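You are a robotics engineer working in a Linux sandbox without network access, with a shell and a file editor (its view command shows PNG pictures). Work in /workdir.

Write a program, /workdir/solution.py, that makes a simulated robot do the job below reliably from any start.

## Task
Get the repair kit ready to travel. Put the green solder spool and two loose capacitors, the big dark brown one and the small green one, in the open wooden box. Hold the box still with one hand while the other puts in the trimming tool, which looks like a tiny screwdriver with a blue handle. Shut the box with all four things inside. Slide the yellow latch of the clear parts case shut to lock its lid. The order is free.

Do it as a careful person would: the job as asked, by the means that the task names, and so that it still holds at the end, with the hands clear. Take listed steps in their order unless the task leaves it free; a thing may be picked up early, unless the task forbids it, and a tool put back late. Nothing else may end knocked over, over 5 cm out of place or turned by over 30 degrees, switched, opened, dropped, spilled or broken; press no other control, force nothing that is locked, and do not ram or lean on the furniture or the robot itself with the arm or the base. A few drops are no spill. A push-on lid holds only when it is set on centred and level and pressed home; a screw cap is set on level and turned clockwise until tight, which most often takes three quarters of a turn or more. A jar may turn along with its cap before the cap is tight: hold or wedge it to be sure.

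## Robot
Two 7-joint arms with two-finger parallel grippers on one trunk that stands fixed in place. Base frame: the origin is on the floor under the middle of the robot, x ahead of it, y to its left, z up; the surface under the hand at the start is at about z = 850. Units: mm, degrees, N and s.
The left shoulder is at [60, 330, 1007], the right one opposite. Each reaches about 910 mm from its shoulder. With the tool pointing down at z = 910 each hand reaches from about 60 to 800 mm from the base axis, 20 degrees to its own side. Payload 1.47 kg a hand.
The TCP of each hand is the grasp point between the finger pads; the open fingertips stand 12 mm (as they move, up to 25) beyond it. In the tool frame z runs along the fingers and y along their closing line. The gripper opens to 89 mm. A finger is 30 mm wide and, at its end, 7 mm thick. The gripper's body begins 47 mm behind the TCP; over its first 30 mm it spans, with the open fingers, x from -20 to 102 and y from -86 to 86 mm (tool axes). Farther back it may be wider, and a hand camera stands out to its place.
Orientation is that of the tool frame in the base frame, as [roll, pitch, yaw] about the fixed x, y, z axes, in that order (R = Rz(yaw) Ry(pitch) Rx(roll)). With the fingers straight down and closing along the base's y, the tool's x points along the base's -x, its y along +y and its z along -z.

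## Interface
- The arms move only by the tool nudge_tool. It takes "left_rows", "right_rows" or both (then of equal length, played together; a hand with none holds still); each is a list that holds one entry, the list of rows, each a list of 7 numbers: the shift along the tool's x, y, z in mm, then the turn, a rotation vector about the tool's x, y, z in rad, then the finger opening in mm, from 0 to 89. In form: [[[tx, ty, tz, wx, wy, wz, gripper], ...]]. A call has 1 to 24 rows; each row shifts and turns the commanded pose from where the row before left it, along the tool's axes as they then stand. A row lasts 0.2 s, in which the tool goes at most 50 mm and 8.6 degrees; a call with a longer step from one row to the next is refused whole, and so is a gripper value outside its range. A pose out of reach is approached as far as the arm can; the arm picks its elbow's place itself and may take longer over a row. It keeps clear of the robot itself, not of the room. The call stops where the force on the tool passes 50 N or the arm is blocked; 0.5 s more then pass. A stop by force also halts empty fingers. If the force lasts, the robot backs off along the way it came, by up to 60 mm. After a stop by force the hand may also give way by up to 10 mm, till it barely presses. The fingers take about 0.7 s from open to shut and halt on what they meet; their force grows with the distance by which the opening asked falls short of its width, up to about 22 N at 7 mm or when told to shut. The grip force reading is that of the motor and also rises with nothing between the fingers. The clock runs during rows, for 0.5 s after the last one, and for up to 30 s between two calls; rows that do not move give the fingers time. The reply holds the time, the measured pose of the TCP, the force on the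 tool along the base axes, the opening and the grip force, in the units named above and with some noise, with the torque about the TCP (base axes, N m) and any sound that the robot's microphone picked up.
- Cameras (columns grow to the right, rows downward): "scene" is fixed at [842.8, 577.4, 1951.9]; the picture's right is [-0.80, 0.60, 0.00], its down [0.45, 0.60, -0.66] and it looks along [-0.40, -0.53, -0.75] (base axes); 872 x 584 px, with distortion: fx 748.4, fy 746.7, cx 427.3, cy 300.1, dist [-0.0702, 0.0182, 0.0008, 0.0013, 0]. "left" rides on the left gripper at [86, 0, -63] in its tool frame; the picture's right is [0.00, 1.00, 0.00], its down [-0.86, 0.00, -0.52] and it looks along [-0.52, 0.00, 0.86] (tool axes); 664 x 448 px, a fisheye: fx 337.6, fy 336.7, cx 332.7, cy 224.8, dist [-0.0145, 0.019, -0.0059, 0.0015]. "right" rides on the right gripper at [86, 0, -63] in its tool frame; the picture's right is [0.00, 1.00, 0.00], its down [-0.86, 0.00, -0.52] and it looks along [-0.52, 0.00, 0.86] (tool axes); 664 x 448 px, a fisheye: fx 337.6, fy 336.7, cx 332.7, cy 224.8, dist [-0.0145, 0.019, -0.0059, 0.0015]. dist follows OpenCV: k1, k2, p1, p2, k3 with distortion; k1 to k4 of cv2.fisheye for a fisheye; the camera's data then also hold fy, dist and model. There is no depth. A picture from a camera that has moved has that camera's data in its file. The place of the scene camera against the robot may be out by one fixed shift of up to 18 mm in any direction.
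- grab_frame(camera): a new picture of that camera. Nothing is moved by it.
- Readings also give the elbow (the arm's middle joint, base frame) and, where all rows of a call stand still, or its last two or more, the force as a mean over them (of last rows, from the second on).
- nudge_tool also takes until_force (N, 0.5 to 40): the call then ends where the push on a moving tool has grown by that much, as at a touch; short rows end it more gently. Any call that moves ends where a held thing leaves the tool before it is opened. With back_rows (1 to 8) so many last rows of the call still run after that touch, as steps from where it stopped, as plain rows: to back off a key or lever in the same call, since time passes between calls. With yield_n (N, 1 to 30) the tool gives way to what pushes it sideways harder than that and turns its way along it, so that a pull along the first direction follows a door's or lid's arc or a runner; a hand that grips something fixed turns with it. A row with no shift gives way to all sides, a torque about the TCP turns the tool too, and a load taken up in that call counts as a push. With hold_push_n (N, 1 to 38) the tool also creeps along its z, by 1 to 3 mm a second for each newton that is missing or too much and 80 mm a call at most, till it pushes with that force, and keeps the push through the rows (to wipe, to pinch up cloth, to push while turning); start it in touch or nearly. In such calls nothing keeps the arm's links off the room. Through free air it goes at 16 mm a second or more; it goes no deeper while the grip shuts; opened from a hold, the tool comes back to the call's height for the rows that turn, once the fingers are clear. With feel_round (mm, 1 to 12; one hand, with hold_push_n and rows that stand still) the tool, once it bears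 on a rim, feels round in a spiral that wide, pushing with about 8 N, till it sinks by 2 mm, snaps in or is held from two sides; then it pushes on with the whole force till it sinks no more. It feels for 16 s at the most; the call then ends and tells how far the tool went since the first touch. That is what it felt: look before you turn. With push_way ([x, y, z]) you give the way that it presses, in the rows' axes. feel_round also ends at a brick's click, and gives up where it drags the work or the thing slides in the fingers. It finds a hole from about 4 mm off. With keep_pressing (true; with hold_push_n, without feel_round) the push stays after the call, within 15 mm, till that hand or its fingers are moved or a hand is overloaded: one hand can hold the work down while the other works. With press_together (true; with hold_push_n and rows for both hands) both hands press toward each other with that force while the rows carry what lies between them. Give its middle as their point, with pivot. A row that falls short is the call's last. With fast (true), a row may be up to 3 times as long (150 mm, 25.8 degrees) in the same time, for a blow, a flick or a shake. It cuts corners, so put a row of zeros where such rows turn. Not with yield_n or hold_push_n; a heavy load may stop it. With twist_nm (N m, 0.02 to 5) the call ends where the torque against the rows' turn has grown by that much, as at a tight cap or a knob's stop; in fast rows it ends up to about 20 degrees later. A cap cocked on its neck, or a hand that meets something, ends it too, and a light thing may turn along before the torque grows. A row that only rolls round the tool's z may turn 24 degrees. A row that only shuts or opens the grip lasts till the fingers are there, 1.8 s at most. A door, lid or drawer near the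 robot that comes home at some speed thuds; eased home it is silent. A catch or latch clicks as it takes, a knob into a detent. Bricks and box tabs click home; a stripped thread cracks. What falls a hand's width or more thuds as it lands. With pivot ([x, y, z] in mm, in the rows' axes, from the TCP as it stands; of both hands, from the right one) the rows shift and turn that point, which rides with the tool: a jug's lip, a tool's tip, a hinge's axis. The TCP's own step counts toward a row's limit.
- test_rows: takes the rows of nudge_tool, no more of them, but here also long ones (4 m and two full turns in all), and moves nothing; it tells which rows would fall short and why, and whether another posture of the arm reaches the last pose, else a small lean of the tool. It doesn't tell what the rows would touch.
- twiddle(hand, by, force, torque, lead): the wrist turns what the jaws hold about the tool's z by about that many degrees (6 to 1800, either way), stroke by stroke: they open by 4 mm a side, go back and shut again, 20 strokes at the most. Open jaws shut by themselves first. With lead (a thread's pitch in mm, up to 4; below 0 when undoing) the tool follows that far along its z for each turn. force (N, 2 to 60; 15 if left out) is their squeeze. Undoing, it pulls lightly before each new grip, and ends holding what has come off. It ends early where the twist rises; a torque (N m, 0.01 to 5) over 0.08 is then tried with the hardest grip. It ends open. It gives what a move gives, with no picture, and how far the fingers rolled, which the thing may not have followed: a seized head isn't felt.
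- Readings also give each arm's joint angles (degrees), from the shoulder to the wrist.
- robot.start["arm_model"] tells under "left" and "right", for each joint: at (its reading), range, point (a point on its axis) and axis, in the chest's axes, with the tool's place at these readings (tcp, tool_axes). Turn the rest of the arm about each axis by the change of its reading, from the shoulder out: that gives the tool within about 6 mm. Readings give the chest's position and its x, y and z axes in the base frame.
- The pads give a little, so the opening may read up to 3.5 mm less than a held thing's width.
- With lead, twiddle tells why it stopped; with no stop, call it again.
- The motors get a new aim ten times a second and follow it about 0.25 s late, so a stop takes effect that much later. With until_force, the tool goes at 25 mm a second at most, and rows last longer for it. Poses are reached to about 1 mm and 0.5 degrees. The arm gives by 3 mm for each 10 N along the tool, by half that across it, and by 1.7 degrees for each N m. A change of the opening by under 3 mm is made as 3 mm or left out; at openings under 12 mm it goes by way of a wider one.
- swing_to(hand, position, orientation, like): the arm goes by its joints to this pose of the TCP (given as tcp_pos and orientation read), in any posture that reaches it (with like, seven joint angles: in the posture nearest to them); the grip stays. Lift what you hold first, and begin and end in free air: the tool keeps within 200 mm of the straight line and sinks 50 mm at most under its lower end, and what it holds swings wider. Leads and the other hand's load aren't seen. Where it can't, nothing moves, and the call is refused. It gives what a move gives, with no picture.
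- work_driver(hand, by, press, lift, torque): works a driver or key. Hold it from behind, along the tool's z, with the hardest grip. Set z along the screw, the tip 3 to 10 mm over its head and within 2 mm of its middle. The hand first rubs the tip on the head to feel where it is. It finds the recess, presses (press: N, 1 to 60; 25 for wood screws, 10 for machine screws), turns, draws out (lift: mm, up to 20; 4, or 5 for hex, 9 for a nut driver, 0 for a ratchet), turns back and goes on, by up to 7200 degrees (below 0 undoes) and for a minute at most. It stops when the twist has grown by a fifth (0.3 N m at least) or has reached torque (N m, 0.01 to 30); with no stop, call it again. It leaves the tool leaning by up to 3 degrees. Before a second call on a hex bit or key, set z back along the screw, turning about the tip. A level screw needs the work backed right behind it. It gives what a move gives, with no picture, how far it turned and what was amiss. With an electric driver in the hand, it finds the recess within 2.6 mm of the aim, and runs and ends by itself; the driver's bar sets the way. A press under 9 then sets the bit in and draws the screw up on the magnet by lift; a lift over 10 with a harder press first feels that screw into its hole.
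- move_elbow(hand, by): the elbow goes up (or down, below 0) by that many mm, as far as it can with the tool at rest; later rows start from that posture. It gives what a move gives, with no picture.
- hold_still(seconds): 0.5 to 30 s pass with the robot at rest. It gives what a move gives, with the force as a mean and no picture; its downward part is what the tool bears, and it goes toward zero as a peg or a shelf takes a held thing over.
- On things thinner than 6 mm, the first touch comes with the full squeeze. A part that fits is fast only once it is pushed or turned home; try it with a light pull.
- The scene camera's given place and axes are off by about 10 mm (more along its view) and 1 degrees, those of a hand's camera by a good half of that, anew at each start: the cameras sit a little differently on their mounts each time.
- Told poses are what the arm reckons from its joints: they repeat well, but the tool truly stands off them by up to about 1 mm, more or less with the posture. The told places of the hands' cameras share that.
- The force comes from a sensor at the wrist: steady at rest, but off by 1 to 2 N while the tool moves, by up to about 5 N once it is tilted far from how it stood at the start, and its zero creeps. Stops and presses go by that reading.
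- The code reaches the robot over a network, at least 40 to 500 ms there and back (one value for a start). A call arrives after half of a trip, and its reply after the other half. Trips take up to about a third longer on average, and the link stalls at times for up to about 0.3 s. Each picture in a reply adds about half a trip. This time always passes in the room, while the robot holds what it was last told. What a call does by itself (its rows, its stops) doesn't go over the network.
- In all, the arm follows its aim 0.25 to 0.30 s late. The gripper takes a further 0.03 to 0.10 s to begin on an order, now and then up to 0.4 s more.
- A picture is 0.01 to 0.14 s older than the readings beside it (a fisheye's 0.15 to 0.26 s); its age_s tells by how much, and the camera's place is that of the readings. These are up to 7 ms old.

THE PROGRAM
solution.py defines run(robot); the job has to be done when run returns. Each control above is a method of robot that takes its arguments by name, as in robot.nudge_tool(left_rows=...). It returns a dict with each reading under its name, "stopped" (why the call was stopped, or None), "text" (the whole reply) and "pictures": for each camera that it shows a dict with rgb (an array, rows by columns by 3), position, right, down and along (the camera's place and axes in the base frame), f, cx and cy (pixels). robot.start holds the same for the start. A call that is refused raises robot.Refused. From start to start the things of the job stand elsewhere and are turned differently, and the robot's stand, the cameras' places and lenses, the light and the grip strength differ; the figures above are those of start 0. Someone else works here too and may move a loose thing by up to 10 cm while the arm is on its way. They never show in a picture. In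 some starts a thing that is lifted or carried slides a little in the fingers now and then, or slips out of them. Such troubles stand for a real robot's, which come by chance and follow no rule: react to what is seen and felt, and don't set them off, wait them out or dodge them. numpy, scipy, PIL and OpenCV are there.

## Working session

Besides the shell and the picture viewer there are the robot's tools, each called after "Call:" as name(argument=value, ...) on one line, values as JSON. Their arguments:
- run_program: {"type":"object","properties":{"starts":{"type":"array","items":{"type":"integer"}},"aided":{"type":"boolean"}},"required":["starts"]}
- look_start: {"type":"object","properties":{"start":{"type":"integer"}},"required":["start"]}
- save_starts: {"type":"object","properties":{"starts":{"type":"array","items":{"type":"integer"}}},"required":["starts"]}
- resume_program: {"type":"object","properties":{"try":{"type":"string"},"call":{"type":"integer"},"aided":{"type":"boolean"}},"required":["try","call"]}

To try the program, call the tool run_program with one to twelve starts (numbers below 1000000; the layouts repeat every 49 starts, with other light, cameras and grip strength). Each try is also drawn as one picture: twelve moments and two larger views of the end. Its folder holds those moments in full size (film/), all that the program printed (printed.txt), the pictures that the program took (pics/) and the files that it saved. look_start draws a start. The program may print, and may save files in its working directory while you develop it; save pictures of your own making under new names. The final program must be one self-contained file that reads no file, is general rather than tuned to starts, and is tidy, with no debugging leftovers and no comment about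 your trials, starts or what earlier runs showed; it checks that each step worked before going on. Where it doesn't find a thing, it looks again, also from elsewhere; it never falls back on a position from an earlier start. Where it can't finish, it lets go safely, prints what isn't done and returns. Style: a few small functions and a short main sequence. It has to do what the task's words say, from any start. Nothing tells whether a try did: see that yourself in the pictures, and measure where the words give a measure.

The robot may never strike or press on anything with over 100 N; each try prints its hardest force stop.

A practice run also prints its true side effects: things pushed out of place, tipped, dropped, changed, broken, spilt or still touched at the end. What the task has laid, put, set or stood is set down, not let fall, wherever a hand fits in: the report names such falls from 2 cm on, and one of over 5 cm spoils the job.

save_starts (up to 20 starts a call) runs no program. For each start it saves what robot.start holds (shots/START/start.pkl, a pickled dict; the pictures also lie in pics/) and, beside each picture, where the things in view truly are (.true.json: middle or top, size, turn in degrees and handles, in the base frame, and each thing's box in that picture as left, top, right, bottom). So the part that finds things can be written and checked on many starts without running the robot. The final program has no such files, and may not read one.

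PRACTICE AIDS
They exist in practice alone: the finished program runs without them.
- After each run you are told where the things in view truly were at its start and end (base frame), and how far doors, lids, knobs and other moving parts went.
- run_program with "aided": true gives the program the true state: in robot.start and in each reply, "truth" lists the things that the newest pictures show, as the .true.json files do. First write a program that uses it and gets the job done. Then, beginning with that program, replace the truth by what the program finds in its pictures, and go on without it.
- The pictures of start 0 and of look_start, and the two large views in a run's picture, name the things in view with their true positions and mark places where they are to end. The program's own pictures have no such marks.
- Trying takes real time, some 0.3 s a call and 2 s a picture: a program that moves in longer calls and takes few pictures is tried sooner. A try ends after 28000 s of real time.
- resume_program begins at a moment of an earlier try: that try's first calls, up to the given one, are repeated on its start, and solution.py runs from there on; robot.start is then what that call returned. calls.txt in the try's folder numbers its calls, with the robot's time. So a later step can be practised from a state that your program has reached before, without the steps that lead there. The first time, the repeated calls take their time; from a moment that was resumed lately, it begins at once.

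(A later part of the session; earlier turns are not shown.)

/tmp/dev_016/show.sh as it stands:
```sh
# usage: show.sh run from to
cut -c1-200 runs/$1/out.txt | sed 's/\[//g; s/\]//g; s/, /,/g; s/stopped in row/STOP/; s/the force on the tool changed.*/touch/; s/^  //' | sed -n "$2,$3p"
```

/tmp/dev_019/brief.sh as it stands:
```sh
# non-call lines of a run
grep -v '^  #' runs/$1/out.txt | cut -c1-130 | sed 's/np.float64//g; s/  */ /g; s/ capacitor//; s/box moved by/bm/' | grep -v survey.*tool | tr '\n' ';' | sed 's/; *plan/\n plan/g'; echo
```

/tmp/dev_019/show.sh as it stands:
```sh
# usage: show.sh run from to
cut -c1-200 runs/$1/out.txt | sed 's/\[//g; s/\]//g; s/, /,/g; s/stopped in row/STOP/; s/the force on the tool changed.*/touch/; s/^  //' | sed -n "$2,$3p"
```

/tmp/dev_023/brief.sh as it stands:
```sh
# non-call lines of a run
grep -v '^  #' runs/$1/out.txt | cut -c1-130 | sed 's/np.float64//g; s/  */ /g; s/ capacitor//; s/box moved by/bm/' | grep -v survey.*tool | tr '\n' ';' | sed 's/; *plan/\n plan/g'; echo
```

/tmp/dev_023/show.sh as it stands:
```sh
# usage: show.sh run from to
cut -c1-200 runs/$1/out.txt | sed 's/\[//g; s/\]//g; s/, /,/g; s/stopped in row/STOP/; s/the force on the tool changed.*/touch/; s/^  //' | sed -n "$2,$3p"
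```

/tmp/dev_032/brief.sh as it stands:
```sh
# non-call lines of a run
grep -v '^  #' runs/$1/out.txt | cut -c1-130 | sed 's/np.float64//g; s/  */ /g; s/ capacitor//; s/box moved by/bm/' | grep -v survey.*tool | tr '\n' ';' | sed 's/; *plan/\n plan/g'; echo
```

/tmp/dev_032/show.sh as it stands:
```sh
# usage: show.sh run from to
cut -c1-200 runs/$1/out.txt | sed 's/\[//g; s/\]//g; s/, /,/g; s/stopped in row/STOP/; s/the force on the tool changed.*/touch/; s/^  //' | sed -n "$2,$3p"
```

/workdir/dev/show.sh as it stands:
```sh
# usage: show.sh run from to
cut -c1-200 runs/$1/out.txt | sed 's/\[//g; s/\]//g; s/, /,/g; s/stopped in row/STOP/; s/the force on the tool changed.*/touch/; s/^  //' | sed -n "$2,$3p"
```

Call:
run_program(starts=[111,112,113,114,115,116,117,118,119,120,121,122])

```text
start 111: the program ran to its end; ended at 307 s after 147 calls; force stops 0; side effects: none; picture: runs/036_start111/film.png
truly, at the start (base frame, mm): solder spool middle [298.0, -33.0, 861.0], turned -170.0 degrees; wooden box top [339.0, 173.0, 860.0], turned 161.0 degrees; 4700 microfarad radial capacitor middle [221.0, -51.0, 859.0], turned 93.0 degrees; wooden box middle [339.0, 173.0, 873.0], turned 161.0 degrees; 470 microfarad 50 volt radial capacitor middle [345.0, -262.0, 856.0], turned 132.0 degrees; trimming tool middle [387.0, -166.0, 854.0], turned 50.0 degrees; wooden box lid middle [399.0, 152.0, 942.0], turned to 105.0 degrees (shut 0.0, open 105.0); case latch middle [574.0, -199.0, 907.0], slid to 0.0 (shut 12.0, open 0.0); empty label core middle [300.0, -310.0, 863.0], turned -90.0 degrees; film capacitor middle [486.0, -144.0, 854.0], turned -136.0 degrees; 1000 microfarad axial capacitor middle [428.0, 35.0, 862.0], turned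 22.0 degrees; film capacitor middle [493.0, -177.0, 854.0], turned -3.0 degrees; 680 microfarad radial capacitor middle [451.0, -290.0, 856.0], turned -95.0 degrees; 680 microfarad radial capacitor middle [467.0, -282.0, 856.0], turned -82.0 degrees; 1000 microfarad axial capacitor middle [460.0, 53.0, 858.0], turned 33.0 degrees; film capacitor middle [520.0, -194.0, 861.0], turned -109.0 degrees
truly, at the end (base frame, mm): solder spool middle [356.0, 179.0, 871.0], turned 49.0 degrees; wooden box top [338.0, 170.0, 860.0], turned 161.0 degrees; 4700 microfarad radial capacitor middle [342.0, 132.0, 869.0], turned -20.0 degrees; wooden box middle [338.0, 170.0, 873.0], turned 161.0 degrees; 470 microfarad 50 volt radial capacitor middle [340.0, 212.0, 866.0], turned -30.0 degrees; trimming tool middle [319.0, 157.0, 864.0], turned 73.0 degrees; wooden box lid middle [338.0, 170.0, 900.0], turned to -0.0 degrees (shut 0.0, open 105.0); case latch middle [589.0, -201.0, 907.0], slid to 12.5 (shut 12.0, open 0.0); tester cover middle [464.0, 672.0, 920.0], turned to -0.0 degrees (shut 0.0, open 100.0); alcohol pump dish middle [400.0, -1000.0, 929.0], slid to -0.0 (shut 0.0, open 7.0); tester start key middle [458.0, 585.0, 902.0], slid to -0.0 (shut 0.0, open 2.0)
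truly, parts that move: wooden box lid turns from 0 (shut) to 105 (open) degrees: 105 at the start, -0 to 105 on the way, -0 at the end; case latch slides from 12 (shut) to 0 (open) mm: 0 at the start, 0 to 12.5 on the way, 12.5 at the end; tester cover turns from 0 (shut) to 100 (open) degrees: -0 at the start, -0 to -0 on the way, -0 at the end; parts scale tare button slides from 0 (shut) to 2 (open) mm: -0 at the start, -0 to -0 on the way, -0 at the end; alcohol pump dish slides from 0 (shut) to 7 (open) mm: -0 at the start, -0 to -0 on the way, -0 at the end; tester start key slides from 0 (shut) to 2 (open) mm: -0 at the start, -0 to -0 on the way, -0 at the end; parts case lid turns from 0 (shut) to 180 (open) degrees: -0 at the start, -0 to -0 on the way, -0 at the end
The repair kit is ready to travel.
cpu 18 calls 148

start 112: the program ran to its end; ended at 319 s after 143 calls; force stops 0; side effects: none; picture: runs/036_start112/film.png
truly, at the start (base frame, mm): solder spool middle [328.0, -191.0, 861.0], turned 151.0 degrees; wooden box top [327.0, 221.0, 860.0], turned -72.0 degrees; 4700 microfarad radial capacitor middle [193.0, 89.0, 859.0], turned 42.0 degrees; wooden box middle [327.0, 221.0, 873.0], turned -72.0 degrees; 470 microfarad 50 volt radial capacitor middle [350.0, -63.0, 856.0], turned 22.0 degrees; trimming tool middle [181.0, -24.0, 854.0], turned -73.0 degrees; wooden box lid middle [307.0, 282.0, 942.0], turned to 105.0 degrees (shut 0.0, open 105.0); case latch middle [574.0, -199.0, 907.0], slid to 0.0 (shut 12.0, open 0.0); 680 microfarad radial capacitor middle [484.0, -325.0, 860.0], turned 96.0 degrees; 680 microfarad radial capacitor middle [447.0, -311.0, 856.0], turned 121.0 degrees; 680 microfarad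 radial capacitor middle [472.0, -327.0, 859.0], turned 94.0 degrees; 680 microfarad radial capacitor middle [461.0, -297.0, 858.0], turned 98.0 degrees; 680 microfarad radial capacitor middle [476.0, -301.0, 856.0], turned 97.0 degrees; 680 microfarad radial capacitor middle [491.0, -312.0, 860.0], turned 128.0 degrees; 680 microfarad radial capacitor middle [451.0, -290.0, 856.0], turned -95.0 degrees; 680 microfarad radial capacitor middle [491.0, -301.0, 859.0], turned -134.0 degrees
truly, at the end (base frame, mm): solder spool middle [305.0, 229.0, 871.0], turned 133.0 degrees; wooden box top [327.0, 221.0, 860.0], turned -72.0 degrees; 4700 microfarad radial capacitor middle [355.0, 246.0, 872.0], turned 106.0 degrees; wooden box middle [327.0, 221.0, 873.0], turned -72.0 degrees; 470 microfarad 50 volt radial capacitor middle [298.0, 189.0, 866.0], turned -72.0 degrees; trimming tool middle [350.0, 217.0, 864.0], turned -158.0 degrees; wooden box lid middle [327.0, 221.0, 900.0], turned to -0.0 degrees (shut 0.0, open 105.0); case latch middle [589.0, -201.0, 907.0], slid to 12.5 (shut 12.0, open 0.0); tester cover middle [464.0, 672.0, 920.0], turned to -0.0 degrees (shut 0.0, open 100.0); parts scale tare button middle [439.0, 795.0, 869.0], slid to -0.0 (shut 0.0, open 2.0); alcohol pump dish middle [400.0, -1000.0, 929.0], slid to -0.0 (shut 0.0, open 7.0); tester start key middle [458.0, 585.0, 902.0], slid to -0.0 (shut 0.0, open 2.0)
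truly, parts that move: wooden box lid turns from 0 (shut) to 105 (open) degrees: 105 at the start, -0 to 105 on the way, -0 at the end; case latch slides from 12 (shut) to 0 (open) mm: 0 at the start, 0 to 12.5 on the way, 12.5 at the end; tester cover turns from 0 (shut) to 100 (open) degrees: -0 at the start, -0 to -0 on the way, -0 at the end; parts scale tare button slides from 0 (shut) to 2 (open) mm: -0 at the start, -0 to -0 on the way, -0 at the end; alcohol pump dish slides from 0 (shut) to 7 (open) mm: -0 at the start, -0 to -0 on the way, -0 at the end; tester start key slides from 0 (shut) to 2 (open) mm: -0 at the start, -0 to -0 on the way, -0 at the end; tester dial turns from 0 (shut) to 120 (open) degrees: 0 at the start, 0 to 0 on the way, 0 at the end; tester switch slides from 0 (shut) to 14 (open) mm: 0 at the start, 0 to 0 on the way, 0 at the end
The repair kit is ready to travel.
cpu 28 calls 144

start 113: the program ran to its end; ended at 345 s after 149 calls; force stops 0; side effects: none; picture: runs/036_start113/film.png
truly, at the start (base frame, mm): solder spool middle [357.0, 49.0, 861.0], turned -85.0 degrees; wooden box top [348.0, 196.0, 860.0], turned 136.0 degrees; 4700 microfarad radial capacitor middle [282.0, -39.0, 859.0], turned 55.0 degrees; wooden box middle [348.0, 196.0, 873.0], turned 136.0 degrees; 470 microfarad 50 volt radial capacitor middle [415.0, -262.0, 856.0], turned -126.0 degrees; trimming tool middle [434.0, -360.0, 854.0], turned -60.0 degrees; wooden box lid middle [394.0, 151.0, 942.0], turned to 105.0 degrees (shut 0.0, open 105.0); case latch middle [624.0, -199.0, 907.0], slid to 0.0 (shut 12.0, open 0.0); 1000 microfarad axial capacitor middle [478.0, 35.0, 862.0], turned 22.0 degrees; 1000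 microfarad axial capacitor middle [510.0, 53.0, 858.0], turned 33.0 degrees; 1000 microfarad axial capacitor middle [489.0, 22.0, 857.0], turned -160.0 degrees; 1000 microfarad axial capacitor middle [475.0, 2.0, 857.0], turned -27.0 degrees; 1000 microfarad axial capacitor middle [521.0, 39.0, 857.0], turned 30.0 degrees; 1000 microfarad axial capacitor middle [542.0, 76.0, 860.0], turned 29.0 degrees; 1000 microfarad axial capacitor middle [511.0, 12.0, 857.0], turned 44.0 degrees; 1000 microfarad axial capacitor middle [545.0, 50.0, 858.0], turned -20.0 degrees
truly, at the end (base frame, mm): solder spool middle [371.0, 200.0, 871.0], turned 107.0 degrees; wooden box top [349.0, 196.0, 860.0], turned 136.0 degrees; 4700 microfarad radial capacitor middle [337.0, 159.0, 869.0], turned -44.0 degrees; wooden box middle [349.0, 196.0, 873.0], turned 136.0 degrees; 470 microfarad 50 volt radial capacitor middle [367.0, 235.0, 866.0], turned -32.0 degrees; trimming tool middle [325.0, 189.0, 864.0], turned 48.0 degrees; wooden box lid middle [349.0, 197.0, 900.0], turned to -0.0 degrees (shut 0.0, open 105.0); case latch middle [639.0, -201.0, 907.0], slid to 12.5 (shut 12.0, open 0.0)
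truly, parts that move: wooden box lid turns from 0 (shut) to 105 (open) degrees: 105 at the start, -0 to 105 on the way, -0 at the end; case latch slides from 12 (shut) to 0 (open) mm: 0 at the start, 0 to 12.5 on the way, 12.5 at the end; parts case lid turns from 0 (shut) to 180 (open) degrees: -0 at the start, -0 to -0 on the way, -0 at the end
The repair kit is ready to travel.
cpu 20 calls 150

start 114: the program ran to its end; ended at 331 s after 146 calls; force stops 0; side effects: none; picture: runs/036_start114/film.png
truly, at the start (base frame, mm): solder spool middle [385.0, -144.0, 861.0], turned 139.0 degrees; wooden box top [298.0, 89.0, 860.0], turned 153.0 degrees; 4700 microfarad radial capacitor middle [376.0, -209.0, 859.0], turned 166.0 degrees; wooden box middle [298.0, 89.0, 873.0], turned 153.0 degrees; 470 microfarad 50 volt radial capacitor middle [235.0, -228.0, 856.0], turned 132.0 degrees; trimming tool middle [330.0, -217.0, 854.0], turned -89.0 degrees; wooden box lid middle [355.0, 60.0, 942.0], turned to 105.0 degrees (shut 0.0, open 105.0); case latch middle [624.0, -249.0, 907.0], slid to 0.0 (shut 12.0, open 0.0); 1000 microfarad axial capacitor middle [478.0, -15.0, 862.0], turned 22.0 degrees; 1000 microfarad axial capacitor middle [475.0, -48.0, 857.0], turned -27.0 degrees; 1000 microfarad axial capacitor middle [489.0, -28.0, 857.0], turned -160.0 degrees; 1000 microfarad axial capacitor middle [510.0, 3.0, 858.0], turned 33.0 degrees; 1000 microfarad axial capacitor middle [511.0, -38.0, 857.0], turned 44.0 degrees; 1000 microfarad axial capacitor middle [521.0, -11.0, 857.0], turned 30.0 degrees; 1000 microfarad axial capacitor middle [498.0, -64.0, 858.0], turned -14.0 degrees; 1000 microfarad axial capacitor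 middle [500.0, -84.0, 857.0], turned -14.0 degrees
truly, at the end (base frame, mm): solder spool middle [304.0, 67.0, 871.0], turned -92.0 degrees; wooden box top [300.0, 90.0, 860.0], turned 152.0 degrees; 4700 microfarad radial capacitor middle [330.0, 114.0, 869.0], turned -28.0 degrees; wooden box middle [300.0, 90.0, 873.0], turned 152.0 degrees; 470 microfarad 50 volt radial capacitor middle [275.0, 65.0, 866.0], turned -43.0 degrees; trimming tool middle [300.0, 116.0, 864.0], turned -119.0 degrees; wooden box lid middle [300.0, 91.0, 900.0], turned to -0.0 degrees (shut 0.0, open 105.0); case latch middle [639.0, -252.0, 907.0], slid to 12.5 (shut 12.0, open 0.0)
truly, parts that move: wooden box lid turns from 0 (shut) to 105 (open) degrees: 105 at the start, -0 to 105 on the way, -0 at the end; case latch slides from 12 (shut) to 0 (open) mm: 0 at the start, 0 to 12.5 on the way, 12.5 at the end; tester switch slides from 0 (shut) to 14 (open) mm: 0 at the start, 0 to 0 on the way, 0 at the end; parts case lid turns from 0 (shut) to 180 (open) degrees: -0 at the start, -0 to -0 on the way, -0 at the end
The repair kit is ready to travel.
cpu 46 calls 147

start 115: the program ran to its end; ended at 482 s after 223 calls; force stops 0; side effects: none; picture: runs/036_start115/film.png
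truly, at the start (base frame, mm): solder spool middle [449.0, -66.0, 861.0], turned 78.0 degrees; wooden box top [379.0, 375.0, 860.0], turned -120.0 degrees; 4700 microfarad radial capacitor middle [389.0, 44.0, 859.0], turned 147.0 degrees; wooden box middle [379.0, 375.0, 873.0], turned -120.0 degrees; 470 microfarad 50 volt radial capacitor middle [403.0, -29.0, 856.0], turned 88.0 degrees; trimming tool middle [341.0, -217.0, 854.0], turned 95.0 degrees; wooden box lid middle [411.0, 431.0, 942.0], turned to 105.0 degrees (shut 0.0, open 105.0); case latch middle [674.0, -199.0, 907.0], slid to 0.0 (shut 12.0, open 0.0); tester switch middle [555.0, 537.0, 908.0], slid to 0.0 (shut 0.0, open 14.0); 1000 microfarad axial capacitor middle [528.0, 35.0, 862.0], turned 22.0 degrees; 1000 microfarad axial capacitor middle [560.0, 53.0, 858.0], turned 33.0 degrees; 1000 microfarad axial capacitor middle [592.0, 76.0, 860.0], turned 29.0 degrees; 1000 microfarad axial capacitor middle [539.0, 22.0, 857.0], turned -160.0 degrees; 1000 microfarad axial capacitor middle [571.0, 39.0, 857.0], turned 30.0 degrees; 1000 microfarad axial capacitor middle [525.0, 2.0, 857.0], turned -27.0 degrees; 1000 microfarad axial capacitor middle [595.0, 50.0, 858.0], turned -20.0 degrees
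truly, at the end (base frame, mm): solder spool middle [406.0, 375.0, 871.0], turned 5.0 degrees; wooden box top [383.0, 374.0, 860.0], turned -120.0 degrees; 4700 microfarad radial capacitor middle [360.0, 405.0, 869.0], turned 59.0 degrees; wooden box middle [384.0, 374.0, 873.0], turned -120.0 degrees; 470 microfarad 50 volt radial capacitor middle [407.0, 346.0, 866.0], turned 51.0 degrees; trimming tool middle [358.0, 374.0, 864.0], turned -31.0 degrees; wooden box lid middle [383.0, 373.0, 900.0], turned to -0.0 degrees (shut 0.0, open 105.0); case latch middle [689.0, -202.0, 907.0], slid to 12.5 (shut 12.0, open 0.0)
truly, parts that move: wooden box lid turns from 0 (shut) to 105 (open) degrees: 105 at the start, -0 to 105 on the way, -0 at the end; case latch slides from 12 (shut) to 0 (open) mm: 0 at the start, 0 to 12.5 on the way, 12.5 at the end; tester switch slides from 0 (shut) to 14 (open) mm: 0 at the start, 0 to 0 on the way, 0 at the end; tester cover turns from 0 (shut) to 100 (open) degrees: -0 at the start, -0 to -0 on the way, -0 at the end; tester dial turns from 0 (shut) to 120 (open) degrees: 0 at the start, 0 to 0 on the way, 0 at the end; tester start key slides from 0 (shut) to 2 (open) mm: -0 at the start, -0 to -0 on the way, -0 at the end; parts scale tare button slides from 0 (shut) to 2 (open) mm: -0 at the start, -0 to -0 on the way, -0 at the end; printer switch slides from 0 (shut) to 14 (open) mm: 0 at the start, 0 to 0 on the way, 0 at the end
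pack: no free way for the left hand
The repair kit is ready to travel.
cpu 92 calls 224

start 116: the program ran to its end; ended at 289 s after 145 calls; force stops 0; side effects: none; picture: runs/036_start116/film.png
truly, at the start (base frame, mm): solder spool middle [449.0, -21.0, 861.0], turned -163.0 degrees; wooden box top [385.0, 123.0, 860.0], turned -51.0 degrees; 4700 microfarad radial capacitor middle [345.0, -60.0, 859.0], turned -101.0 degrees; wooden box middle [385.0, 123.0, 873.0], turned -51.0 degrees; 470 microfarad 50 volt radial capacitor middle [461.0, -227.0, 856.0], turned 4.0 degrees; trimming tool middle [337.0, -279.0, 854.0], turned 68.0 degrees; wooden box lid middle [344.0, 172.0, 942.0], turned to 105.0 degrees (shut 0.0, open 105.0); case latch middle [674.0, -199.0, 907.0], slid to 0.0 (shut 12.0, open 0.0); empty label core middle [400.0, -310.0, 863.0], turned -90.0 degrees; 680 microfarad radial capacitor middle [551.0, -290.0, 856.0], turned -95.0 degrees; 1000 microfarad axial capacitor middle [528.0, 35.0, 862.0], turned 22.0 degrees; 680 microfarad radial capacitor middle [567.0, -282.0, 856.0], turned -82.0 degrees; 1000 microfarad axial capacitor middle [525.0, 2.0, 857.0], turned -27.0 degrees; film capacitor middle [586.0, -144.0, 854.0], turned -136.0 degrees; 1000 microfarad axial capacitor middle [539.0, 22.0, 857.0], turned -160.0 degrees; 1000 microfarad axial capacitor middle [560.0, 53.0, 858.0], turned 33.0 degrees
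truly, at the end (base frame, mm): solder spool middle [391.0, 144.0, 871.0], turned -170.0 degrees; wooden box top [385.0, 123.0, 860.0], turned -51.0 degrees; 4700 microfarad radial capacitor middle [352.0, 107.0, 869.0], turned -52.0 degrees; wooden box middle [385.0, 123.0, 873.0], turned -51.0 degrees; 470 microfarad 50 volt radial capacitor middle [429.0, 131.0, 866.0], turned -51.0 degrees; trimming tool middle [378.0, 101.0, 864.0], turned 36.0 degrees; wooden box lid middle [385.0, 123.0, 900.0], turned to -0.0 degrees (shut 0.0, open 105.0); case latch middle [689.0, -201.0, 907.0], slid to 12.5 (shut 12.0, open 0.0)
truly, parts that move: wooden box lid turns from 0 (shut) to 105 (open) degrees: 105 at the start, -0 to 105 on the way, -0 at the end; case latch slides from 12 (shut) to 0 (open) mm: 0 at the start, 0 to 12.5 on the way, 12.5 at the end; parts case lid turns from 0 (shut) to 180 (open) degrees: -0 at the start, -0 to -0 on the way, -0 at the end
The repair kit is ready to travel.
cpu 19 calls 146

start 117: the program ran to its end; ended at 287 s after 146 calls; force stops 0; side effects: none; picture: runs/036_start117/film.png
truly, at the start (base frame, mm): solder spool middle [460.0, -220.0, 861.0], turned -8.0 degrees; wooden box top [494.0, 138.0, 860.0], turned -113.0 degrees; 4700 microfarad radial capacitor middle [298.0, -43.0, 859.0], turned 144.0 degrees; wooden box middle [494.0, 138.0, 873.0], turned -113.0 degrees; 470 microfarad 50 volt radial capacitor middle [410.0, -312.0, 856.0], turned -63.0 degrees; trimming tool middle [383.0, -161.0, 854.0], turned -82.0 degrees; wooden box lid middle [519.0, 197.0, 942.0], turned to 105.0 degrees (shut 0.0, open 105.0); case latch middle [674.0, -249.0, 907.0], slid to 0.0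 (shut 12.0, open 0.0); empty label core middle [400.0, -360.0, 863.0], turned -90.0 degrees; 1000 microfarad axial capacitor middle [528.0, -15.0, 862.0], turned 22.0 degrees; 680 microfarad radial capacitor middle [551.0, -340.0, 856.0], turned -95.0 degrees; 1000 microfarad axial capacitor middle [525.0, -48.0, 857.0], turned -27.0 degrees; 1000 microfarad axial capacitor middle [550.0, -84.0, 857.0], turned -14.0 degrees; film capacitor middle [586.0, -194.0, 854.0], turned -136.0 degrees; 1000 microfarad axial capacitor middle [573.0, -119.0, 857.0], turned -26.0 degrees; 680 microfarad radial capacitor middle [567.0, -332.0, 856.0], turned -82.0 degrees
truly, at the end (base frame, mm): solder spool middle [482.0, 155.0, 871.0], turned -141.0 degrees; wooden box top [494.0, 138.0, 860.0], turned -114.0 degrees; 4700 microfarad radial capacitor middle [532.0, 139.0, 872.0], turned 66.0 degrees; wooden box middle [494.0, 138.0, 873.0], turned -114.0 degrees; 470 microfarad 50 volt radial capacitor middle [450.0, 133.0, 866.0], turned -114.0 degrees; trimming tool middle [508.0, 119.0, 864.0], turned 160.0 degrees; wooden box lid middle [494.0, 137.0, 900.0], turned to -0.0 degrees (shut 0.0, open 105.0); case latch middle [689.0, -252.0, 907.0], slid to 12.5 (shut 12.0, open 0.0)
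truly, parts that move: wooden box lid turns from 0 (shut) to 105 (open) degrees: 105 at the start, -0 to 105 on the way, -0 at the end; case latch slides from 12 (shut) to 0 (open) mm: 0 at the start, 0 to 12.5 on the way, 12.5 at the end; tester switch slides from 0 (shut) to 14 (open) mm: 0 at the start, 0 to 0 on the way, 0 at the end; parts case lid turns from 0 (shut) to 180 (open) degrees: -0 at the start, -0 to -0 on the way, -0 at the end
The repair kit is ready to travel.
cpu 30 calls 147

start 118: the program ran to its end; ended at 308 s after 147 calls; force stops 0; side effects: none; picture: runs/036_start118/film.png
truly, at the start (base frame, mm): solder spool middle [437.0, 7.0, 861.0], turned 5.0 degrees; wooden box top [328.0, 135.0, 860.0], turned -81.0 degrees; 4700 microfarad radial capacitor middle [273.0, -47.0, 859.0], turned 115.0 degrees; wooden box middle [328.0, 135.0, 873.0], turned -81.0 degrees; 470 microfarad 50 volt radial capacitor middle [400.0, -98.0, 856.0], turned -42.0 degrees; trimming tool middle [280.0, -189.0, 854.0], turned 94.0 degrees; wooden box lid middle [318.0, 198.0, 942.0], turned to 105.0 degrees (shut 0.0, open 105.0); case latch middle [674.0, -249.0, 907.0], slid to 0.0 (shut 12.0, open 0.0); empty label core middle [400.0, -360.0, 863.0], turned -90.0 degrees; 1000 microfarad axial capacitor middle [525.0, -48.0, 857.0], turned -27.0 degrees; 1000 microfarad axial capacitor middle [550.0, -84.0, 857.0], turned -14.0 degrees; 1000 microfarad axial capacitor middle [528.0, -15.0, 862.0], turned 22.0 degrees; 1000 microfarad axial capacitor middle [548.0, -64.0, 858.0], turned -14.0 degrees; 1000 microfarad axial capacitor middle [573.0, -119.0, 857.0], turned -26.0 degrees; 1000 microfarad axial capacitor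 middle [560.0, 3.0, 858.0], turned 33.0 degrees; 1000 microfarad axial capacitor middle [576.0, -104.0, 860.0], turned 157.0 degrees
truly, at the end (base frame, mm): solder spool middle [309.0, 146.0, 871.0], turned -32.0 degrees; wooden box top [329.0, 135.0, 860.0], turned -81.0 degrees; 4700 microfarad radial capacitor middle [361.0, 154.0, 872.0], turned 98.0 degrees; wooden box middle [329.0, 135.0, 873.0], turned -81.0 degrees; 470 microfarad 50 volt radial capacitor middle [295.0, 108.0, 866.0], turned -82.0 degrees; trimming tool middle [351.0, 125.0, 864.0], turned -168.0 degrees; wooden box lid middle [328.0, 135.0, 900.0], turned to -0.0 degrees (shut 0.0, open 105.0); case latch middle [688.0, -252.0, 907.0], slid to 12.5 (shut 12.0, open 0.0)
truly, parts that move: wooden box lid turns from 0 (shut) to 105 (open) degrees: 105 at the start, -0 to 105 on the way, -0 at the end; case latch slides from 12 (shut) to 0 (open) mm: 0 at the start, 0 to 12.5 on the way, 12.5 at the end; tester switch slides from 0 (shut) to 14 (open) mm: 0 at the start, 0 to 0 on the way, 0 at the end; parts case lid turns from 0 (shut) to 180 (open) degrees: -0 at the start, -0 to -0 on the way, -0 at the end
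The repair kit is ready to travel.
cpu 19 calls 148

start 119: the program ran to its end; ended at 313 s after 152 calls; force stops 0; side effects: none; picture: runs/036_start119/film.png
truly, at the start (base frame, mm): solder spool middle [236.0, 16.0, 861.0], turned 118.0 degrees; wooden box top [358.0, 332.0, 860.0], turned -88.0 degrees; 4700 microfarad radial capacitor middle [303.0, -275.0, 859.0], turned 137.0 degrees; wooden box middle [358.0, 332.0, 873.0], turned -88.0 degrees; 470 microfarad 50 volt radial capacitor middle [242.0, -355.0, 856.0], turned 68.0 degrees; trimming tool middle [350.0, -147.0, 854.0], turned 47.0 degrees; wooden box lid middle [355.0, 396.0, 942.0], turned to 105.0 degrees (shut 0.0, open 105.0); case latch middle [624.0, -249.0, 907.0], slid to 0.0 (shut 12.0, open 0.0); 1000 microfarad axial capacitor middle [475.0, -48.0, 857.0], turned -27.0 degrees; 1000 microfarad axial capacitor middle [498.0, -64.0, 858.0], turned -14.0 degrees; 1000 microfarad axial capacitor middle [500.0, -84.0, 857.0], turned -14.0 degrees; 1000 microfarad axial capacitor middle [478.0, -15.0, 862.0], turned 22.0 degrees; 1000 microfarad axial capacitor middle [489.0, -28.0, 857.0], turned -160.0 degrees; 1000 microfarad axial capacitor middle [511.0, -38.0, 857.0], turned 44.0 degrees; 1000 microfarad axial capacitor middle [523.0, -119.0, 857.0], turned -26.0 degrees; 1000 microfarad axial capacitor middle [524.0, -75.0, 857.0], turned -25.0 degrees
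truly, at the end (base frame, mm): solder spool middle [341.0, 344.0, 871.0], turned 98.0 degrees; wooden box top [360.0, 331.0, 860.0], turned -87.0 degrees; 4700 microfarad radial capacitor middle [393.0, 346.0, 872.0], turned 93.0 degrees; wooden box middle [360.0, 331.0, 873.0], turned -87.0 degrees; 470 microfarad 50 volt radial capacitor middle [322.0, 308.0, 866.0], turned -88.0 degrees; trimming tool middle [380.0, 319.0, 864.0], turned -175.0 degrees; wooden box lid middle [359.0, 330.0, 900.0], turned to -0.0 degrees (shut 0.0, open 105.0); case latch middle [639.0, -251.0, 907.0], slid to 12.5 (shut 12.0, open 0.0)
truly, parts that move: wooden box lid turns from 0 (shut) to 105 (open) degrees: 105 at the start, -0 to 105 on the way, -0 at the end; case latch slides from 12 (shut) to 0 (open) mm: 0 at the start, 0 to 12.5 on the way, 12.5 at the end; tester switch slides from 0 (shut) to 14 (open) mm: 0 at the start, 0 to 0 on the way, 0 at the end; tester cover turns from 0 (shut) to 100 (open) degrees: -0 at the start, -0 to -0 on the way, -0 at the end; tester start key slides from 0 (shut) to 2 (open) mm: -0 at the start, -0 to -0 on the way, -0 at the end; tester dial turns from 0 (shut) to 120 (open) degrees: 0 at the start, 0 to 0 on the way, 0 at the end; parts case lid turns from 0 (shut) to 180 (open) degrees: -0 at the start, -0 to -0 on the way, -0 at the end
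The repair kit is ready to travel.
cpu 41 calls 153

start 120: the program ran to its end; ended at 458 s after 208 calls; force stops 0; side effects: none; picture: runs/036_start120/film.png
truly, at the start (base frame, mm): solder spool middle [348.0, -48.0, 861.0], turned 152.0 degrees; wooden box top [418.0, 234.0, 860.0], turned 167.0 degrees; 4700 microfarad radial capacitor middle [411.0, 86.0, 859.0], turned 178.0 degrees; wooden box middle [418.0, 234.0, 873.0], turned 167.0 degrees; 470 microfarad 50 volt radial capacitor middle [230.0, -369.0, 856.0], turned 80.0 degrees; trimming tool middle [324.0, -229.0, 854.0], turned -36.0 degrees; wooden box lid middle [480.0, 219.0, 942.0], turned to 105.0 degrees (shut 0.0, open 105.0); case latch middle [624.0, -249.0, 907.0], slid to 0.0 (shut 12.0, open 0.0); 1000 microfarad axial capacitor middle [475.0, -48.0, 857.0], turned -27.0 degrees; 1000 microfarad axial capacitor middle [500.0, -84.0, 857.0], turned -14.0 degrees; 1000 microfarad axial capacitor middle [498.0, -64.0, 858.0], turned -14.0 degrees; 1000 microfarad axial capacitor middle [523.0, -119.0, 857.0], turned -26.0 degrees; 1000 microfarad axial capacitor middle [489.0, -28.0, 857.0], turned -160.0 degrees; 1000 microfarad axial capacitor middle [478.0, -15.0, 862.0], turned 22.0 degrees; 1000 microfarad axial capacitor middle [526.0, -104.0, 860.0], turned 157.0 degrees; 1000 microfarad axial capacitor middle [524.0, -75.0, 857.0], turned -25.0 degrees
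truly, at the end (base frame, mm): solder spool middle [506.0, 200.0, 871.0], turned 24.0 degrees; wooden box top [496.0, 222.0, 860.0], turned 165.0 degrees; 4700 microfarad radial capacitor middle [520.0, 252.0, 869.0], turned -24.0 degrees; wooden box middle [496.0, 222.0, 873.0], turned 165.0 degrees; 470 microfarad 50 volt radial capacitor middle [479.0, 189.0, 866.0], turned -31.0 degrees; trimming tool middle [486.0, 244.0, 864.0], turned -110.0 degrees; wooden box lid middle [496.0, 222.0, 900.0], turned to -0.0 degrees (shut 0.0, open 105.0); case latch middle [639.0, -252.0, 907.0], slid to 12.5 (shut 12.0, open 0.0)
truly, parts that move: wooden box lid turns from 0 (shut) to 105 (open) degrees: 105 at the start, -0 to 105 on the way, -0 at the end; case latch slides from 12 (shut) to 0 (open) mm: 0 at the start, 0 to 12.5 on the way, 12.5 at the end; tester switch slides from 0 (shut) to 14 (open) mm: 0 at the start, 0 to 0 on the way, 0 at the end; tester start key slides from 0 (shut) to 2 (open) mm: -0 at the start, -0 to -0 on the way, -0 at the end; tester dial turns from 0 (shut) to 120 (open) degrees: 0 at the start, 0 to 0 on the way, 0 at the end; tester cover turns from 0 (shut) to 100 (open) degrees: -0 at the start, -0 to -0 on the way, -0 at the end; parts case lid turns from 0 (shut) to 180 (open) degrees: -0 at the start, -0 to -0 on the way, -0 at the end
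pack: the fingers did not get hold of the box's wall
The repair kit is ready to travel.
cpu 33 calls 209

start 121: the program ran to its end; ended at 271 s after 144 calls; force stops 0; side effects: none; picture: runs/036_start121/film.png
truly, at the start (base frame, mm): solder spool middle [289.0, 123.0, 861.0], turned -95.0 degrees; wooden box top [424.0, 1.0, 860.0], turned 174.0 degrees; 4700 microfarad radial capacitor middle [295.0, 12.0, 859.0], turned 56.0 degrees; wooden box middle [424.0, 1.0, 873.0], turned 174.0 degrees; 470 microfarad 50 volt radial capacitor middle [339.0, -194.0, 856.0], turned 112.0 degrees; trimming tool middle [300.0, -325.0, 854.0], turned 120.0 degrees; wooden box lid middle [488.0, -6.0, 942.0], turned to 105.0 degrees (shut 0.0, open 105.0); case latch middle [674.0, -199.0, 907.0], slid to 0.0 (shut 12.0, open 0.0); 1000 microfarad axial capacitor middle [528.0, 35.0, 862.0], turned 22.0 degrees; 1000 microfarad axial capacitor middle [525.0, 2.0, 857.0], turned -27.0 degrees; 1000 microfarad axial capacitor middle [539.0, 22.0, 857.0], turned -160.0 degrees; 1000 microfarad axial capacitor middle [560.0, 53.0, 858.0], turned 33.0 degrees; 1000 microfarad axial capacitor middle [548.0, -14.0, 858.0], turned -14.0 degrees; 1000 microfarad axial capacitor middle [561.0, 12.0, 857.0], turned 44.0 degrees; 1000 microfarad axial capacitor middle [571.0, 39.0, 857.0], turned 30.0 degrees; 1000 microfarad axial capacitor middle [550.0, -34.0, 857.0], turned -14.0 degrees
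truly, at the end (base frame, mm): solder spool middle [439.0, 19.0, 871.0], turned 126.0 degrees; wooden box top [425.0, 1.0, 860.0], turned 174.0 degrees; 4700 microfarad radial capacitor middle [438.0, -35.0, 869.0], turned -6.0 degrees; wooden box middle [425.0, 1.0, 873.0], turned 174.0 degrees; 470 microfarad 50 volt radial capacitor middle [406.0, 40.0, 866.0], turned 174.0 degrees; trimming tool middle [410.0, -20.0, 864.0], turned 87.0 degrees; wooden box lid middle [425.0, 1.0, 900.0], turned to -0.0 degrees (shut 0.0, open 105.0); case latch middle [688.0, -202.0, 907.0], slid to 12.5 (shut 12.0, open 0.0)
truly, parts that move: wooden box lid turns from 0 (shut) to 105 (open) degrees: 105 at the start, -0 to 105 on the way, -0 at the end; case latch slides from 12 (shut) to 0 (open) mm: 0 at the start, 0 to 12.5 on the way, 12.5 at the end; parts case lid turns from 0 (shut) to 180 (open) degrees: -0 at the start, -0 to -0 on the way, -0 at the end
The repair kit is ready to travel.
cpu 17 calls 145

start 122: the program ran to its end; ended at 314 s after 148 calls; force stops 0; side effects: none; picture: runs/036_start122/film.png
truly, at the start (base frame, mm): solder spool middle [356.0, -163.0, 861.0], turned -116.0 degrees; wooden box top [432.0, 249.0, 860.0], turned 110.0 degrees; 4700 microfarad radial capacitor middle [362.0, -30.0, 859.0], turned -54.0 degrees; wooden box middle [432.0, 249.0, 873.0], turned 110.0 degrees; 470 microfarad 50 volt radial capacitor middle [297.0, 49.0, 856.0], turned 165.0 degrees; trimming tool middle [272.0, -200.0, 854.0], turned 90.0 degrees; wooden box lid middle [454.0, 189.0, 942.0], turned to 105.0 degrees (shut 0.0, open 105.0); case latch middle [674.0, -199.0, 907.0], slid to 0.0 (shut 12.0,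 open 0.0); 1000 microfarad axial capacitor middle [525.0, 2.0, 857.0], turned -27.0 degrees; empty label core middle [400.0, -310.0, 863.0], turned -90.0 degrees; 1000 microfarad axial capacitor middle [550.0, -34.0, 857.0], turned -14.0 degrees; 1000 microfarad axial capacitor middle [548.0, -14.0, 858.0], turned -14.0 degrees; 1000 microfarad axial capacitor middle [573.0, -69.0, 857.0], turned -26.0 degrees; 1000 microfarad axial capacitor middle [576.0, -54.0, 860.0], turned 157.0 degrees; 1000 microfarad axial capacitor middle [539.0, 22.0, 857.0], turned -160.0 degrees; 1000 microfarad axial capacitor middle [528.0, 35.0, 862.0], turned 22.0 degrees
truly, at the end (base frame, mm): solder spool middle [454.0, 241.0, 871.0], turned 57.0 degrees; wooden box top [432.0, 249.0, 860.0], turned 110.0 degrees; 4700 microfarad radial capacitor middle [404.0, 228.0, 869.0], turned 110.0 degrees; wooden box middle [432.0, 249.0, 873.0], turned 110.0 degrees; 470 microfarad 50 volt radial capacitor middle [477.0, 275.0, 866.0], turned -118.0 degrees; trimming tool middle [408.0, 254.0, 864.0], turned 20.0 degrees; wooden box lid middle [433.0, 249.0, 900.0], turned to -0.0 degrees (shut 0.0, open 105.0); case latch middle [689.0, -202.0, 907.0], slid to 12.5 (shut 12.0, open 0.0)
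truly, parts that move: wooden box lid turns from 0 (shut) to 105 (open) degrees: 105 at the start, -0 to 105 on the way, -0 at the end; case latch slides from 12 (shut) to 0 (open) mm: 0 at the start, 0 to 12.5 on the way, 12.5 at the end; tester switch slides from 0 (shut) to 14 (open) mm: 0 at the start, 0 to 0 on the way, 0 at the end; tester start key slides from 0 (shut) to 2 (open) mm: -0 at the start, -0 to -0 on the way, -0 at the end; tester dial turns from 0 (shut) to 120 (open) degrees: 0 at the start, 0 to 0 on the way, 0 at the end; parts case lid turns from 0 (shut) to 180 (open) degrees: -0 at the start, -0 to -0 on the way, -0 at the end
The repair kit is ready to travel.
cpu 63 calls 149
```

```bash
cd /workdir; sh dev/brief.sh 036_start115 | cut -c1-420; n=$(grep -n "no free way" runs/036_start115/out.txt | head -1 | cut -d: -f1); sh dev/show.sh 036_start115 $((n-6)) $((n+6)); echo; n=$(grep -n "did not get hold" runs/036_start120/out.txt | head -1 | cut -d: -f1); sh dev/show.sh 036_start120 $((n-7)) $((n+2)); grep -h heard runs/03[56]*/out.txt | grep -o 'heard.*' | sort | uniq -c
```

```text
 survey 258 (1.0, 354) {'spo': (447.0, -68.0, 51), 'too': (343.0, -235.0, 95), 'big': (392.0, 42.0, 147), 'sma': (402.0, -33.0, 8
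 plan tool right False [ -0. 0. -57.] [ 331. -108. 850.] None; seen tool [ 343.3 -233.3 850. ] 95 off 1.7 0 doubt 0.045 (0.3, 5); route 18 900.0 0.0 0.45
 plan tool left True [ 19. -0. -54.] [12. 36. 10.] [[-0.8, 0.0, -0.6], [13.9, -68.8, 57.1]]; seen tool [ 331.8 -109.5 850. ] 122 off 1.3 0 doubt 0.055 (0.15, 1); route 18 900.0 -140.0 0.2; bm [0.1 1. ] -0.3 (0.9, 276);pack: no free way for the left hand; route 18 900.0 70.0 0.2; survey 260 (1.0, 373) {'spo': (448.0, -66.0, 163), 'too': (332.0, -110.0, 123), 'big': (392.0, 42.0, 148), 'sma': (403.0, -32.0,
 plan tool left True [ 19. 0. -54.] [ 12. -35. 10.] [[-0.8, 0.0, -0.6], [13.9, 68.8, 57.1]]; seen tool [ 331.4 -108.4 850. ] 122 off 1.6 -1 doubt 0.059 (0.34, 6); route 18 900.0 -140.0 0.2; bm [-0.2 2.1] 0.2 (0.96, 280); route 18 940.0 140.0 0.2; bm [ 1.5 -1. ] -0.1 (0.97, 219); down tool [ 10.5 -35.6 9.7] 90
 plan small left True [ 0. -0. -57.] [17. 37. 18.] None; seen small [402.9 -33. 850. ] 88 off 0.6 -1 doubt 0.035 ; route 18 900.0 0.0 0.45; bm [-1.2 1.1] 0.4 (0.9, 205); down small [17.2 37.7 10. ] -180
 plan spool left True [ 0. 0. -57.] [-14. 19. 21.] None; seen spool [448.6 -65.3 850. ] 133 off 1.3 0 doubt 0.026 ; route 18 900.0 0.0 0.45; bm [-0.1 0.1] 0.2 (0.88, 208); down spool [-13.9 18.6 10.7] 178
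 plan big left True [ 0. 0. -57.] [-10. -34. 22.] None; seen big [392.5 42.6 850. ] 147 off 0.8 -2 doubt 0.036 ; route 18 900.0 0.0 0.45; bm [0. 0.1] -1.0 (0.86, 222); down big [-10.9 -33.2 18.4] 179; bm [0.1 0.1] 0.7 (0.94, 155); lid gap 1.5; latch [15.5 0.3] slid 13.5;The repair kit is ready to travel.;cpu 92 calls 224;
# 54 135 hold_box>travel r 312.4,396.6,967.1 F -0.2,-0.9,0.1 w 20.1 q 79,36,-11,90,-26,6,36 
# 56 hold_box>look grab_frame right 
box moved by 0.1 1.  -0.3 (0.9,276)
# 57 137 pack>hold_box r 313.5,396.5,966.5 F 0.2,-0.8,0.3 w 20.1 q 80,36,-12,90,-26,6,38 
# 58 140 hold_box>touch r 313.1,396.4,907.4 F 0.1,-0.7,0.5 w 20.1 q 83,42,-18,91,-26,-2,42 
# 59 141 hold_box>grip r 313.0,396.6,907.6 F 0.0,-0.5,0.6 w 6.0 q 83,42,-18,91,-26,-2,42 
pack: no free way for the left hand
# 60 146 free_hands>grip l 337.9,654.7,948.6 F -0.2,-0.3,0.2 w 12.9 q 9,-12,-56,127,-12,60,20 
# 61 148 free_hands l 338.4,655.0,998.7 F -0.3,0.0,0.0 w 12.9 q 8,-16,-52,121,-13,69,21 
# 62 149 free_hands>grip r 313.0,396.4,907.5 F 0.2,-0.8,0.2 w 20.1 q 83,42,-18,91,-26,-2,42 
# 63 150 free_hands r 293.5,363.7,938.9 F -0.1,-1.0,0.0 w 20.1 q 89,33,-23,102,-28,-2,44 
# 64 154 park>travel r 293.7,362.8,1120.5 F -0.3,-0.8,0.5 w 20.1 q 77,20,-6,90,-20,23,28 
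# 65 159 travel>swing r 99.6,-740.0,1120.0 F -0.2,-0.4,0.0 w 20.1 q -82,-12,-2,105,0,87,6 

# 36 86 travel>grip r 363.9,198.5,1120.5 F -0.1,-0.2,0.7 w 19.6 q 46,-1,11,109,22,35,147 
# 37 89 hold_box>travel r 363.8,198.7,967.9 F -0.2,-0.3,0.4 w 19.6 q 47,9,14,122,39,14,129 
# 39 hold_box>look grab_frame right 
box moved by 1.8 0.8 -0.1 (0.94,239)
# 40 92 pack>hold_box r 362.4,199.2,968.4 F 0.0,-0.1,0.7 w 19.6 q 47,9,14,122,38,14,129 
# 41 95 hold_box>touch r 362.1,198.4,908.0 F 0.0,0.2,0.8 w 19.6 q 43,16,21,123,51,6,115 
# 42 96 hold_box>grip r 362.3,198.5,908.4 F -0.1,-0.1,0.2 w 0.0 q 43,16,20,123,50,6,116 
pack: the fingers did not get hold of the box's wall
# 43 97 free_hands>grip l 399.7,513.0,950.4 F 0.1,-0.2,0.5 w 12.8 q 16,-20,-41,135,-15,61,-136 
# 44 99 free_hands l 399.4,513.0,1000.8 F 0.0,-0.4,0.0 w 12.8 q 16,-23,-38,129,-15,70,-135 
     11 heard: thud
```

```bash
cd /workdir; grep heard runs/03[56]*/out.txt | cut -c1-150 | sed 's/runs.//; s/.out.txt//'; n=$(grep -n "shut_lid" runs/035_start86/out.txt | head -1 | cut -d: -f1); sh dev/show.sh 035_start86 $n $((n+16))
```

```text
035_start100:  # 243 614 close_box>shut_lid l [248.9, 235.9, 917.8] F [0.1, 0.2, -2.2] w 70.0 q [-3, -43, -16, 168, 32, 78, 10]  heard: t
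035_start101:  # 124 256 close_box>shut_lid l [373.4, 182.5, 921.3] F [-0.2, -0.2, 0.2] w 70.1 q [43, 2, -26, 122, 13, 84, -70]  heard: t
035_start105:  # 120 254 close_box>shut_lid l [392.7, 40.1, 921.5] F [-0.9, -0.3, 0.1] w 69.9 q [31, 0, -3, 128, 35, 60, -25]  heard: thu
035_start106:  # 122 264 close_box>shut_lid l [374.0, 192.9, 921.5] F [0.3, 0.1, 0.2] w 69.9 q [44, -20, -36, 144, 21, 60, -24]  heard: t
035_start107:  # 119 235 close_box>shut_lid r [362.7, 40.6, 921.0] F [-0.1, 0.1, -0.1] w 70.6 q [45, -6, 11, 139, -41, 31, -13]  heard: t
035_start108:  # 120 244 close_box>shut_lid l [425.3, 196.2, 922.0] F [-0.1, -0.3, 0.2] w 69.9 q [35, 7, -26, 117, 20, 83, -63]  heard: t
035_start110:  # 127 246 close_box>shut_lid l [250.0, 205.6, 919.5] F [0.4, -0.2, -0.1] w 70.4 q [48, -52, 21, 170, -24, 67, -19]  heard:
035_start86:  # 122 264 close_box>shut_lid l [374.5, 197.9, 922.0] F [-0.5, 0.1, 0.3] w 70.0 q [21, -43, 3, 173, 2, 20, 92]  heard: thud
035_start87:  # 123 275 close_box>shut_lid l [403.4, 349.1, 921.0] F [-0.1, -0.2, 0.3] w 70.0 q [-7, -36, 15, 164, -26, 34, -20]  heard: 
036_start118:  # 119 246 close_box>shut_lid r [303.2, 101.5, 921.1] F [0.3, -0.2, 0.5] w 69.8 q [58, -3, -2, 136, 41, 31, -166]  heard: t
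036_start119:  # 126 263 close_box>shut_lid l [332.2, 301.6, 921.9] F [0.2, -0.3, -0.2] w 69.8 q [-25, -39, 48, 152, -1, 66, 17]  heard: 
# 114 237 shut_lid>travel l 486.8,152.5,1074.7 F -0.6,-0.3,0.1 w 28.6 q 22,4,1,93,0,91,92 
# 116 shut_lid>look grab_frame left 
box moved by  0.9 -3.  -0.4 (0.9,124)
# 117 240 close_box>shut_lid l 487.6,155.7,1074.5 F 0.0,-0.2,0.1 w 28.6 q 21,4,1,94,0,91,91 
# 118 244 shut_lid>touch l 479.1,158.4,1005.0 F -0.2,-0.3,0.3 w 28.6 q 21,2,1,107,0,79,91 
# 119 250 close_box>shut_lid l 395.6,190.3,980.6 F -0.7,-0.2,-0.2 w 59.8 q 21,-38,2,156,1,40,91 
# 120 253 close_box>shut_lid l 377.0,197.1,938.9 F -1.1,0.3,-0.1 w 70.0 q 21,-45,3,170,1,24,92 
# 121 259 close_box>shut_lid l 375.2,197.8,929.8 F -0.7,-0.1,-0.1 w 70.0 q 21,-44,3,172,1,22,92 
# 122 264 close_box>shut_lid l 374.5,197.9,922.0 F -0.5,0.1,0.3 w 70.0 q 21,-43,3,173,2,20,92  heard: thud
# 123 270 close_box>shut_lid l 369.4,199.4,918.3 F -0.6,0.0,0.1 w 70.0 q 21,-44,3,174,2,20,92 
# 124 274 close_box>shut_lid l 364.0,202.3,918.7 F -0.7,0.0,0.3 w 70.0 q 21,-46,3,175,2,21,92 
# 125 276 close_box>shut_lid l 354.3,205.7,988.8 F -0.7,-0.2,-0.1 w 70.0 q 22,-57,2,167,0,40,92 
# 126 278 lid_gap>travel l 354.5,205.6,1120.4 F -0.7,-0.2,0.2 w 70.0 q 22,-55,1,145,0,60,92 
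# 127 280 travel>swing l 366.1,169.6,1120.3 F -0.6,0.1,0.3 w 70.0 q 27,-25,1,116,0,89,6 
# 128 282 travel>grip l 366.1,169.8,1120.2 F -0.4,0.2,-0.1 w 20.1 q 27,-25,1,116,0,89,6 
# 129 284 lid_gap>travel l 365.8,169.8,966.5 F -0.4,-0.4,0.1 w 20.1 q 26,-24,1,141,0,64,6 
# 130 287 lid_gap>touch l 366.2,169.7,928.8 F -0.3,-0.7,1.0 w 20.1 q 26,-22,2,145,1,57,6 STOP 9 (left hand): touch
```

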